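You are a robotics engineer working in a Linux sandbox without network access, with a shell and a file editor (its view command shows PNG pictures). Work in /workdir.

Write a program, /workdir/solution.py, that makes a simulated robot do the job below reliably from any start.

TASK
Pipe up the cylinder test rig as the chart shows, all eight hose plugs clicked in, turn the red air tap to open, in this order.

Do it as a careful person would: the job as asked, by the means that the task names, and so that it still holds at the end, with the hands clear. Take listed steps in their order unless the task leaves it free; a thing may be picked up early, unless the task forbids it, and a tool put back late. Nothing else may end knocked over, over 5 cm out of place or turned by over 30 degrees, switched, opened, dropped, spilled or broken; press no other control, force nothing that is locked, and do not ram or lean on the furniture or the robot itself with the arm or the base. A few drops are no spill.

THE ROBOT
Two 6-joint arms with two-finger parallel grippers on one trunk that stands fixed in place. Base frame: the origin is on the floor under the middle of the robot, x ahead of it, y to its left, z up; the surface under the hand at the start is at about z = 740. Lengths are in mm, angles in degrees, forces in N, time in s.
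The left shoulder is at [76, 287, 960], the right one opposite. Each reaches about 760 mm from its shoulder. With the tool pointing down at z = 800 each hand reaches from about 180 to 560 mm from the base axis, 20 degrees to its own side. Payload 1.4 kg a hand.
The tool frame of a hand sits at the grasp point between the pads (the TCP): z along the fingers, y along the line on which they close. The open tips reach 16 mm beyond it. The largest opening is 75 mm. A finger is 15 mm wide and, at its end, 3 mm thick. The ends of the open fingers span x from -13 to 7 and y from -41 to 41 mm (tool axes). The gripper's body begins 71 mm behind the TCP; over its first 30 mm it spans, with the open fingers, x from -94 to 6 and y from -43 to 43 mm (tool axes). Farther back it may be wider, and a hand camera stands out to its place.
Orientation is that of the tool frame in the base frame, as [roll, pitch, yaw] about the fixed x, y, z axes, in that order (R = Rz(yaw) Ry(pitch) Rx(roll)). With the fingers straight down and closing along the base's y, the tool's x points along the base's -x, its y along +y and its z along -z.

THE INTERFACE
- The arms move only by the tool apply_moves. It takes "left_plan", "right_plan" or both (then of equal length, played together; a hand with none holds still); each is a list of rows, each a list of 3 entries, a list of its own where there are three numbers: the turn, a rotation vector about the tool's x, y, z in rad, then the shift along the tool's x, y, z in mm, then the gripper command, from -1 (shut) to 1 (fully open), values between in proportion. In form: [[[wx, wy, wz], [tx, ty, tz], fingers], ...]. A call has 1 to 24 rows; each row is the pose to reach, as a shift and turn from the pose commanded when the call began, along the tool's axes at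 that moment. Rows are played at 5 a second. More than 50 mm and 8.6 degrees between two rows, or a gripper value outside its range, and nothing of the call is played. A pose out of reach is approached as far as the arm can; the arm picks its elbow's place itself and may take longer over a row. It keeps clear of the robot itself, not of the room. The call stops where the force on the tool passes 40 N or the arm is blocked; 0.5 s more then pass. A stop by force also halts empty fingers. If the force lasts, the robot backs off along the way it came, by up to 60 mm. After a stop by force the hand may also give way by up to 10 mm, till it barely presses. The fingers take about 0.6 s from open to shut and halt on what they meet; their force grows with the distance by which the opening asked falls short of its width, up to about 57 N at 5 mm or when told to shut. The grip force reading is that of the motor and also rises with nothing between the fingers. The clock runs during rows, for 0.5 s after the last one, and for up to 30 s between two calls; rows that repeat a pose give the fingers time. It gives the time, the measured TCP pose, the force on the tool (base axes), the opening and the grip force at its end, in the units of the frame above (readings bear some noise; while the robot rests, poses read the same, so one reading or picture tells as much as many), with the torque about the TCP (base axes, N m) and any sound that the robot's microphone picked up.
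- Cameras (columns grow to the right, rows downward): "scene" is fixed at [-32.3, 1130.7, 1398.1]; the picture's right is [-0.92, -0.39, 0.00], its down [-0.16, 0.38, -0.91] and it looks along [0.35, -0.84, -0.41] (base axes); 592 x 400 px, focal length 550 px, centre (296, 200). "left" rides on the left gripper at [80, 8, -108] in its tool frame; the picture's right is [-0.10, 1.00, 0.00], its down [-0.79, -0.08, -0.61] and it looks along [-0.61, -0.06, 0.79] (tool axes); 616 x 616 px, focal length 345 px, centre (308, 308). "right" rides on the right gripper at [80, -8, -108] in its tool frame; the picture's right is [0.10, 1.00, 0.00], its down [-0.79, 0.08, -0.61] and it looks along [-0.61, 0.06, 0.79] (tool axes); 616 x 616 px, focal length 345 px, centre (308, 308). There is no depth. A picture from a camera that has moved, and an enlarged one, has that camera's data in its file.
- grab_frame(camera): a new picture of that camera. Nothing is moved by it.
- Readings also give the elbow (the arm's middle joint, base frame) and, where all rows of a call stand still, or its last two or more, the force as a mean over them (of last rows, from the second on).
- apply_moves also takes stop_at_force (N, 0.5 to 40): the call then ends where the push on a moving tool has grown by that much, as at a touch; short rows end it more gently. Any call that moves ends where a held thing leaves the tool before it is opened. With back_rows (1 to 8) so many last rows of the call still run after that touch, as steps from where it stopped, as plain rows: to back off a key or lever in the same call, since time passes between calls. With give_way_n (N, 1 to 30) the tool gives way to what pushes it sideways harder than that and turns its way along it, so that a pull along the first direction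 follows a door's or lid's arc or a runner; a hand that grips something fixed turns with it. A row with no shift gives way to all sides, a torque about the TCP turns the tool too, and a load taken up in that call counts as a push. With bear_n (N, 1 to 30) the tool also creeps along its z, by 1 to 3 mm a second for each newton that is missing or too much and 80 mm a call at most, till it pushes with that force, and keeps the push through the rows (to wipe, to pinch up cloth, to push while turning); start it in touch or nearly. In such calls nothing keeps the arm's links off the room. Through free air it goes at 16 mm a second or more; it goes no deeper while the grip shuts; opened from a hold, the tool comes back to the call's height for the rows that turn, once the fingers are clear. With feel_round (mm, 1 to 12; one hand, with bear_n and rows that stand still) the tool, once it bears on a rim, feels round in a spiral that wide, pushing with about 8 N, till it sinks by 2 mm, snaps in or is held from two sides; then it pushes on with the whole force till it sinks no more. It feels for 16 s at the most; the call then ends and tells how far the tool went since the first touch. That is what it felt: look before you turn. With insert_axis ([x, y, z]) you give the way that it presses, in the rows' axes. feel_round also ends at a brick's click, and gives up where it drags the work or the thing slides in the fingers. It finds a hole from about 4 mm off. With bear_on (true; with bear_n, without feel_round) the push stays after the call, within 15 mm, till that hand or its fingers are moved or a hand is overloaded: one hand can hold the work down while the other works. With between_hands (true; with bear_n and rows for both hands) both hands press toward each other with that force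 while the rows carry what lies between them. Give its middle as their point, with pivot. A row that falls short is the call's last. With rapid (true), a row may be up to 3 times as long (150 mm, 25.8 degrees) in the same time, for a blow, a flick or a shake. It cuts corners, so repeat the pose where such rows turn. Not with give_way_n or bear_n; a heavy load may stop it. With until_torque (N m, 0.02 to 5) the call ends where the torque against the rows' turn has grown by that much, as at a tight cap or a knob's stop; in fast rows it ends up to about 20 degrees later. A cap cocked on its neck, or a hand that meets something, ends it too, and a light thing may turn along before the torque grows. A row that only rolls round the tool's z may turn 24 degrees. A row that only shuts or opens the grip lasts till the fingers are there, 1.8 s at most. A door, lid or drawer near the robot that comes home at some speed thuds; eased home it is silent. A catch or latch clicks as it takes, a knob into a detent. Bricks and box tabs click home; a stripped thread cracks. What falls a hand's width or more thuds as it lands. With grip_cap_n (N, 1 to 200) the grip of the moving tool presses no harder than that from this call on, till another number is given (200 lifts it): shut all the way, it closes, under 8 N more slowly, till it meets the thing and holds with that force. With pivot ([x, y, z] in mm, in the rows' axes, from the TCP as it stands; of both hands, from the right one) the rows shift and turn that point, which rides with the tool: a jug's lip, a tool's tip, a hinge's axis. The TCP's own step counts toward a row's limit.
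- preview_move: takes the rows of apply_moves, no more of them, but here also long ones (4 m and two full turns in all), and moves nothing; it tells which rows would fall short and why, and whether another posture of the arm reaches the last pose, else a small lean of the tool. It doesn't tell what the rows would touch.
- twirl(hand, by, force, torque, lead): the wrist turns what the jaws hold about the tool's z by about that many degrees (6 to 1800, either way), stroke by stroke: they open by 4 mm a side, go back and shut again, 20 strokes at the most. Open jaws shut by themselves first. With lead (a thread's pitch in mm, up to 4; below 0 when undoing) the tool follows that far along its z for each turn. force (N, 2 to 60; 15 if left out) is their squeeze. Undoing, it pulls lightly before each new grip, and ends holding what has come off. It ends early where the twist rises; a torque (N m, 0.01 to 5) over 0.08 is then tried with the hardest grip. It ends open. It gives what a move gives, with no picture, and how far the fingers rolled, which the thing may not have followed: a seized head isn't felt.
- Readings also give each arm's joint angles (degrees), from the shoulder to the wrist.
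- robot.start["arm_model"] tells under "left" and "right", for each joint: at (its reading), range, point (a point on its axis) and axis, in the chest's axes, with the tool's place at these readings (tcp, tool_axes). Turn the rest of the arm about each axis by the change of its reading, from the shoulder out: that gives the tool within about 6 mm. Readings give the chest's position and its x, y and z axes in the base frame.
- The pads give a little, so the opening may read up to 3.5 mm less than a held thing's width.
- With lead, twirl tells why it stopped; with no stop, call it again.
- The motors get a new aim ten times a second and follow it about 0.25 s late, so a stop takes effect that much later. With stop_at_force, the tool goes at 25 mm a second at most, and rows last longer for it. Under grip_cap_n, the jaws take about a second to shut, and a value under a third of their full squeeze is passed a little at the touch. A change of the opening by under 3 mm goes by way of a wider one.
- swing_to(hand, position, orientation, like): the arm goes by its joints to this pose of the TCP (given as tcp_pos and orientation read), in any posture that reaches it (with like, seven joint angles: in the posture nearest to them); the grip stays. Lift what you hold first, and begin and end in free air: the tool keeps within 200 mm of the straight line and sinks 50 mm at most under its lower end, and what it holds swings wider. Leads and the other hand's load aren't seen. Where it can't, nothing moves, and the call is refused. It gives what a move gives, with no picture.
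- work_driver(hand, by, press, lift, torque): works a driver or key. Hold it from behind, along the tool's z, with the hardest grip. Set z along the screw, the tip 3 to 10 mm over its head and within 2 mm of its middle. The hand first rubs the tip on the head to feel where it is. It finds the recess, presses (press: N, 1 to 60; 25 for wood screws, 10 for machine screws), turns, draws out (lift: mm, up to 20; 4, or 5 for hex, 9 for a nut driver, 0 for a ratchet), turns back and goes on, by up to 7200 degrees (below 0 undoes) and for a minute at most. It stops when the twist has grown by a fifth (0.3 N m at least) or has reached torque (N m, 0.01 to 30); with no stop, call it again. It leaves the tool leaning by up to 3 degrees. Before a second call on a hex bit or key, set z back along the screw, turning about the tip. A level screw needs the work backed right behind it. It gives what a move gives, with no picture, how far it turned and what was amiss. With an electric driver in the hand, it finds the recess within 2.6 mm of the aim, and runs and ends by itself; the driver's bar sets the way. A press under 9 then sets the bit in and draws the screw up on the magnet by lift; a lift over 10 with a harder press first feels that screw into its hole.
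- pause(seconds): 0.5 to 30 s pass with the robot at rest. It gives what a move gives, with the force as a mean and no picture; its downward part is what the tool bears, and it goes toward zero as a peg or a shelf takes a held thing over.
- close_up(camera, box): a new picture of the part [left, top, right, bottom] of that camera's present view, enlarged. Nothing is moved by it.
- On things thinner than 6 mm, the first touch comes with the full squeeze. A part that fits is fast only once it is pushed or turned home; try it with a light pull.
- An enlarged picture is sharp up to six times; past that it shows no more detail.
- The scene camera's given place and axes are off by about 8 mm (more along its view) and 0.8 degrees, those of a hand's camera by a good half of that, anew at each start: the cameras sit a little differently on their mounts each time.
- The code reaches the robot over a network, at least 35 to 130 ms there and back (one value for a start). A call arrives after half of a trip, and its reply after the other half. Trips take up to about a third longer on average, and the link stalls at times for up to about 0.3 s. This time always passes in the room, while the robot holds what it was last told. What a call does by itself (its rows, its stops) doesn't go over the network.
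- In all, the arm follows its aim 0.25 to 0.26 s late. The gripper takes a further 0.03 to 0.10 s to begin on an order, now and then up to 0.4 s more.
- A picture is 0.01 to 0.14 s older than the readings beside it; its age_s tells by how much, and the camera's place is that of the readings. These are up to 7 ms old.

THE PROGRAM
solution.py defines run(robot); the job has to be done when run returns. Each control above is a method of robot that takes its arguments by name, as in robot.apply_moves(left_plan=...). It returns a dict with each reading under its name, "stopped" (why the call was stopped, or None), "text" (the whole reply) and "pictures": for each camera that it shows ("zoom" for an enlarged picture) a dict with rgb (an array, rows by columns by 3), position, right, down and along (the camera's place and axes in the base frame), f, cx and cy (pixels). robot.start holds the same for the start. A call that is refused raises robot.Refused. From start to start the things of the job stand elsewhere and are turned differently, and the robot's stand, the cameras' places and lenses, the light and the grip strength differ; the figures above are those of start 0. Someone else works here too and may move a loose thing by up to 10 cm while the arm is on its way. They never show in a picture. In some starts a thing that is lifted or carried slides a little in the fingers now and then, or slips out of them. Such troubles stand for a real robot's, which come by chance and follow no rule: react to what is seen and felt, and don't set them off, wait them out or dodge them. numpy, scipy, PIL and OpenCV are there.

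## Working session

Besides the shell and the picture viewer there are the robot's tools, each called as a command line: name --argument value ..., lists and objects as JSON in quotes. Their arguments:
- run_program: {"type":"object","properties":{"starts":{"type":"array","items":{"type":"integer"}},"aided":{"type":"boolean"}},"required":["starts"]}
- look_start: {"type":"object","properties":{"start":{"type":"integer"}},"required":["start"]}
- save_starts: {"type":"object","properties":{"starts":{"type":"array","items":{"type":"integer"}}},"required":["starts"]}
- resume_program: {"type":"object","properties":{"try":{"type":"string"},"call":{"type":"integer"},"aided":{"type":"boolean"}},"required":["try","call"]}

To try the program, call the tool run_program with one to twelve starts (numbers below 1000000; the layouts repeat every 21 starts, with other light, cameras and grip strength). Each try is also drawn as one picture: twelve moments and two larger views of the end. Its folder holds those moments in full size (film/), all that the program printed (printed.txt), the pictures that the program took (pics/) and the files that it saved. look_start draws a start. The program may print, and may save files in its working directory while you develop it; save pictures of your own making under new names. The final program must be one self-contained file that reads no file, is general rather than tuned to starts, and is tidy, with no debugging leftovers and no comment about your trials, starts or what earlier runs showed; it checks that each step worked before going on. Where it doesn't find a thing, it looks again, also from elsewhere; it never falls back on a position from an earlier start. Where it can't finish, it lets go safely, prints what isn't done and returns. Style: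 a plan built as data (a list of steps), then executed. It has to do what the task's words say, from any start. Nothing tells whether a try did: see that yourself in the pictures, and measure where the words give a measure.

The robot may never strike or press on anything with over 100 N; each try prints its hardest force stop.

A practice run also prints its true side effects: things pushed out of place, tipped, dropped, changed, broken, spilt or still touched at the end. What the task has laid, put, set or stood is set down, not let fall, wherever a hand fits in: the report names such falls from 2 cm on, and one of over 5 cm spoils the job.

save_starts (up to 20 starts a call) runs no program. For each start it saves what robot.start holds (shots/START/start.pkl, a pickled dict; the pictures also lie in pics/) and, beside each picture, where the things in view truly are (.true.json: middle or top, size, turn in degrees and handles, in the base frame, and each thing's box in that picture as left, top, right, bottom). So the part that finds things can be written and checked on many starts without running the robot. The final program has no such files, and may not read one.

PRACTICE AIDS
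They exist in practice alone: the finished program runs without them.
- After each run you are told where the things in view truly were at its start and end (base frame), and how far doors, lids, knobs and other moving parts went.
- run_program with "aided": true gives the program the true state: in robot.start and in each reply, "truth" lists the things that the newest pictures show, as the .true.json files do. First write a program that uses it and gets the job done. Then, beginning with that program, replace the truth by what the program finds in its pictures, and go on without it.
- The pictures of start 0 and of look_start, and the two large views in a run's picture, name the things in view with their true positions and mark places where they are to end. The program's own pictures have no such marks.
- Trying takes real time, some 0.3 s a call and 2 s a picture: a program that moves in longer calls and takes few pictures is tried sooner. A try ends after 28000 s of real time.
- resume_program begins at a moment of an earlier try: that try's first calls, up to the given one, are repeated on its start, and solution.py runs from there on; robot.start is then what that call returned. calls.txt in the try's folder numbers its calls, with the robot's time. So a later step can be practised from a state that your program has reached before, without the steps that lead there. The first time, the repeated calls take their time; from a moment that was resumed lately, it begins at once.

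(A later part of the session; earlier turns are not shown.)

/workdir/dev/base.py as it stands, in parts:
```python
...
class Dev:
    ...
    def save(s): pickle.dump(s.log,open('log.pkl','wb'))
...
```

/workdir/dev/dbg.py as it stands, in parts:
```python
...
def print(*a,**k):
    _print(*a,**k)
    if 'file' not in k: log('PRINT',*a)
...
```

```bash
cd /workdir && md5sum solution.py final_060.py && python3 - <<'EOF'
from PIL import Image, ImageDraw
import glob
S=[140,141,142,144,146,147,148,149,151,152,155,159]
ims=[Image.open(sorted(glob.glob(f'runs/060_start{s}/film/*.png'))[-1]).convert('RGB') for s in S]
print(ims[0].size)
w,h=480,int(480*ims[0].size[1]/ims[0].size[0])
M=Image.new('RGB',(4*w,3*h))
for i,(s,im) in enumerate(zip(S,ims)):
    t=im.resize((w,h),Image.LANCZOS); ImageDraw.Draw(t).text((5,5),str(s),fill=(255,0,0)); M.paste(t,(i%4*w,i//4*h))
M.save('view/end060.png')
EOF
for s in 140 141 142 144 146 147 148 149 151 152 155 159; do echo "$s: $(tr '\n' '|' < runs/060_start$s/printed.txt)"; done; grep -n -i -E "pickle|truth|debug|open\(['\"]|import os|import sys|time\.sleep" solution.py
```

```text
57aca178125d9e729492a62692385196  solution.py
57aca178125d9e729492a62692385196  final_060.py
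(640, 400)
140: The rig is piped up and the tap is open.|
141: yellow hose into D: the yellow plug has slipped out of the fingers|The rig is piped up and the tap is open.|
142: The rig is piped up and the tap is open.|
144: The rig is piped up and the tap is open.|
146: yellow hose into 3: the fingers don't get round the yellow plug|The rig is piped up and the tap is open.|
147: yellow hose into D: the yellow plug has slipped out of the fingers|blue hose into 4: the blue plug has slipped out of the fingers|The rig is piped up and the tap is open.|
148: yellow hose into B: the yellow plug has slipped out of the fingers|The rig is piped up and the tap is open.|
149: The rig is piped up and the tap is open.|
151: The rig is piped up and the tap is open.|
152: The rig is piped up and the tap is open.|
155: The rig is piped up and the tap is open.|
159: blue hose into A: the blue plug has slipped out of the fingers|yellow hose into D: the yellow plug has slipped out of the fingers|The rig is piped up and the tap is open.|
```

View /workdir/view/end060.png

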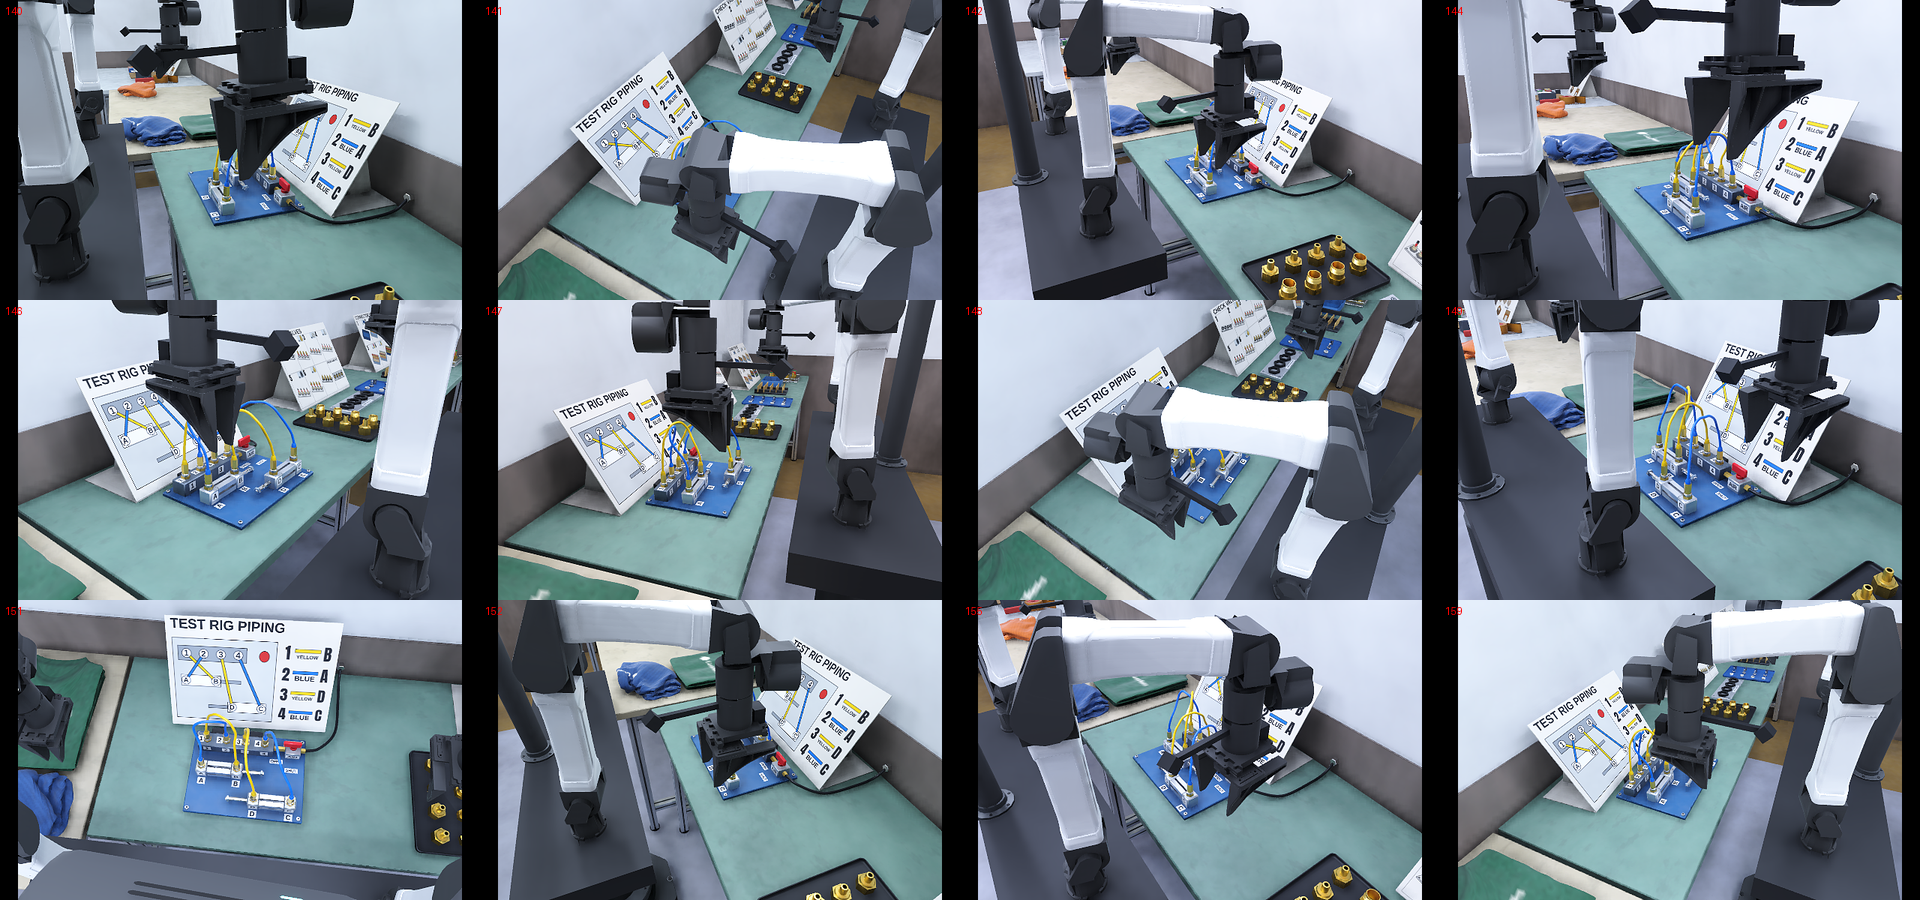

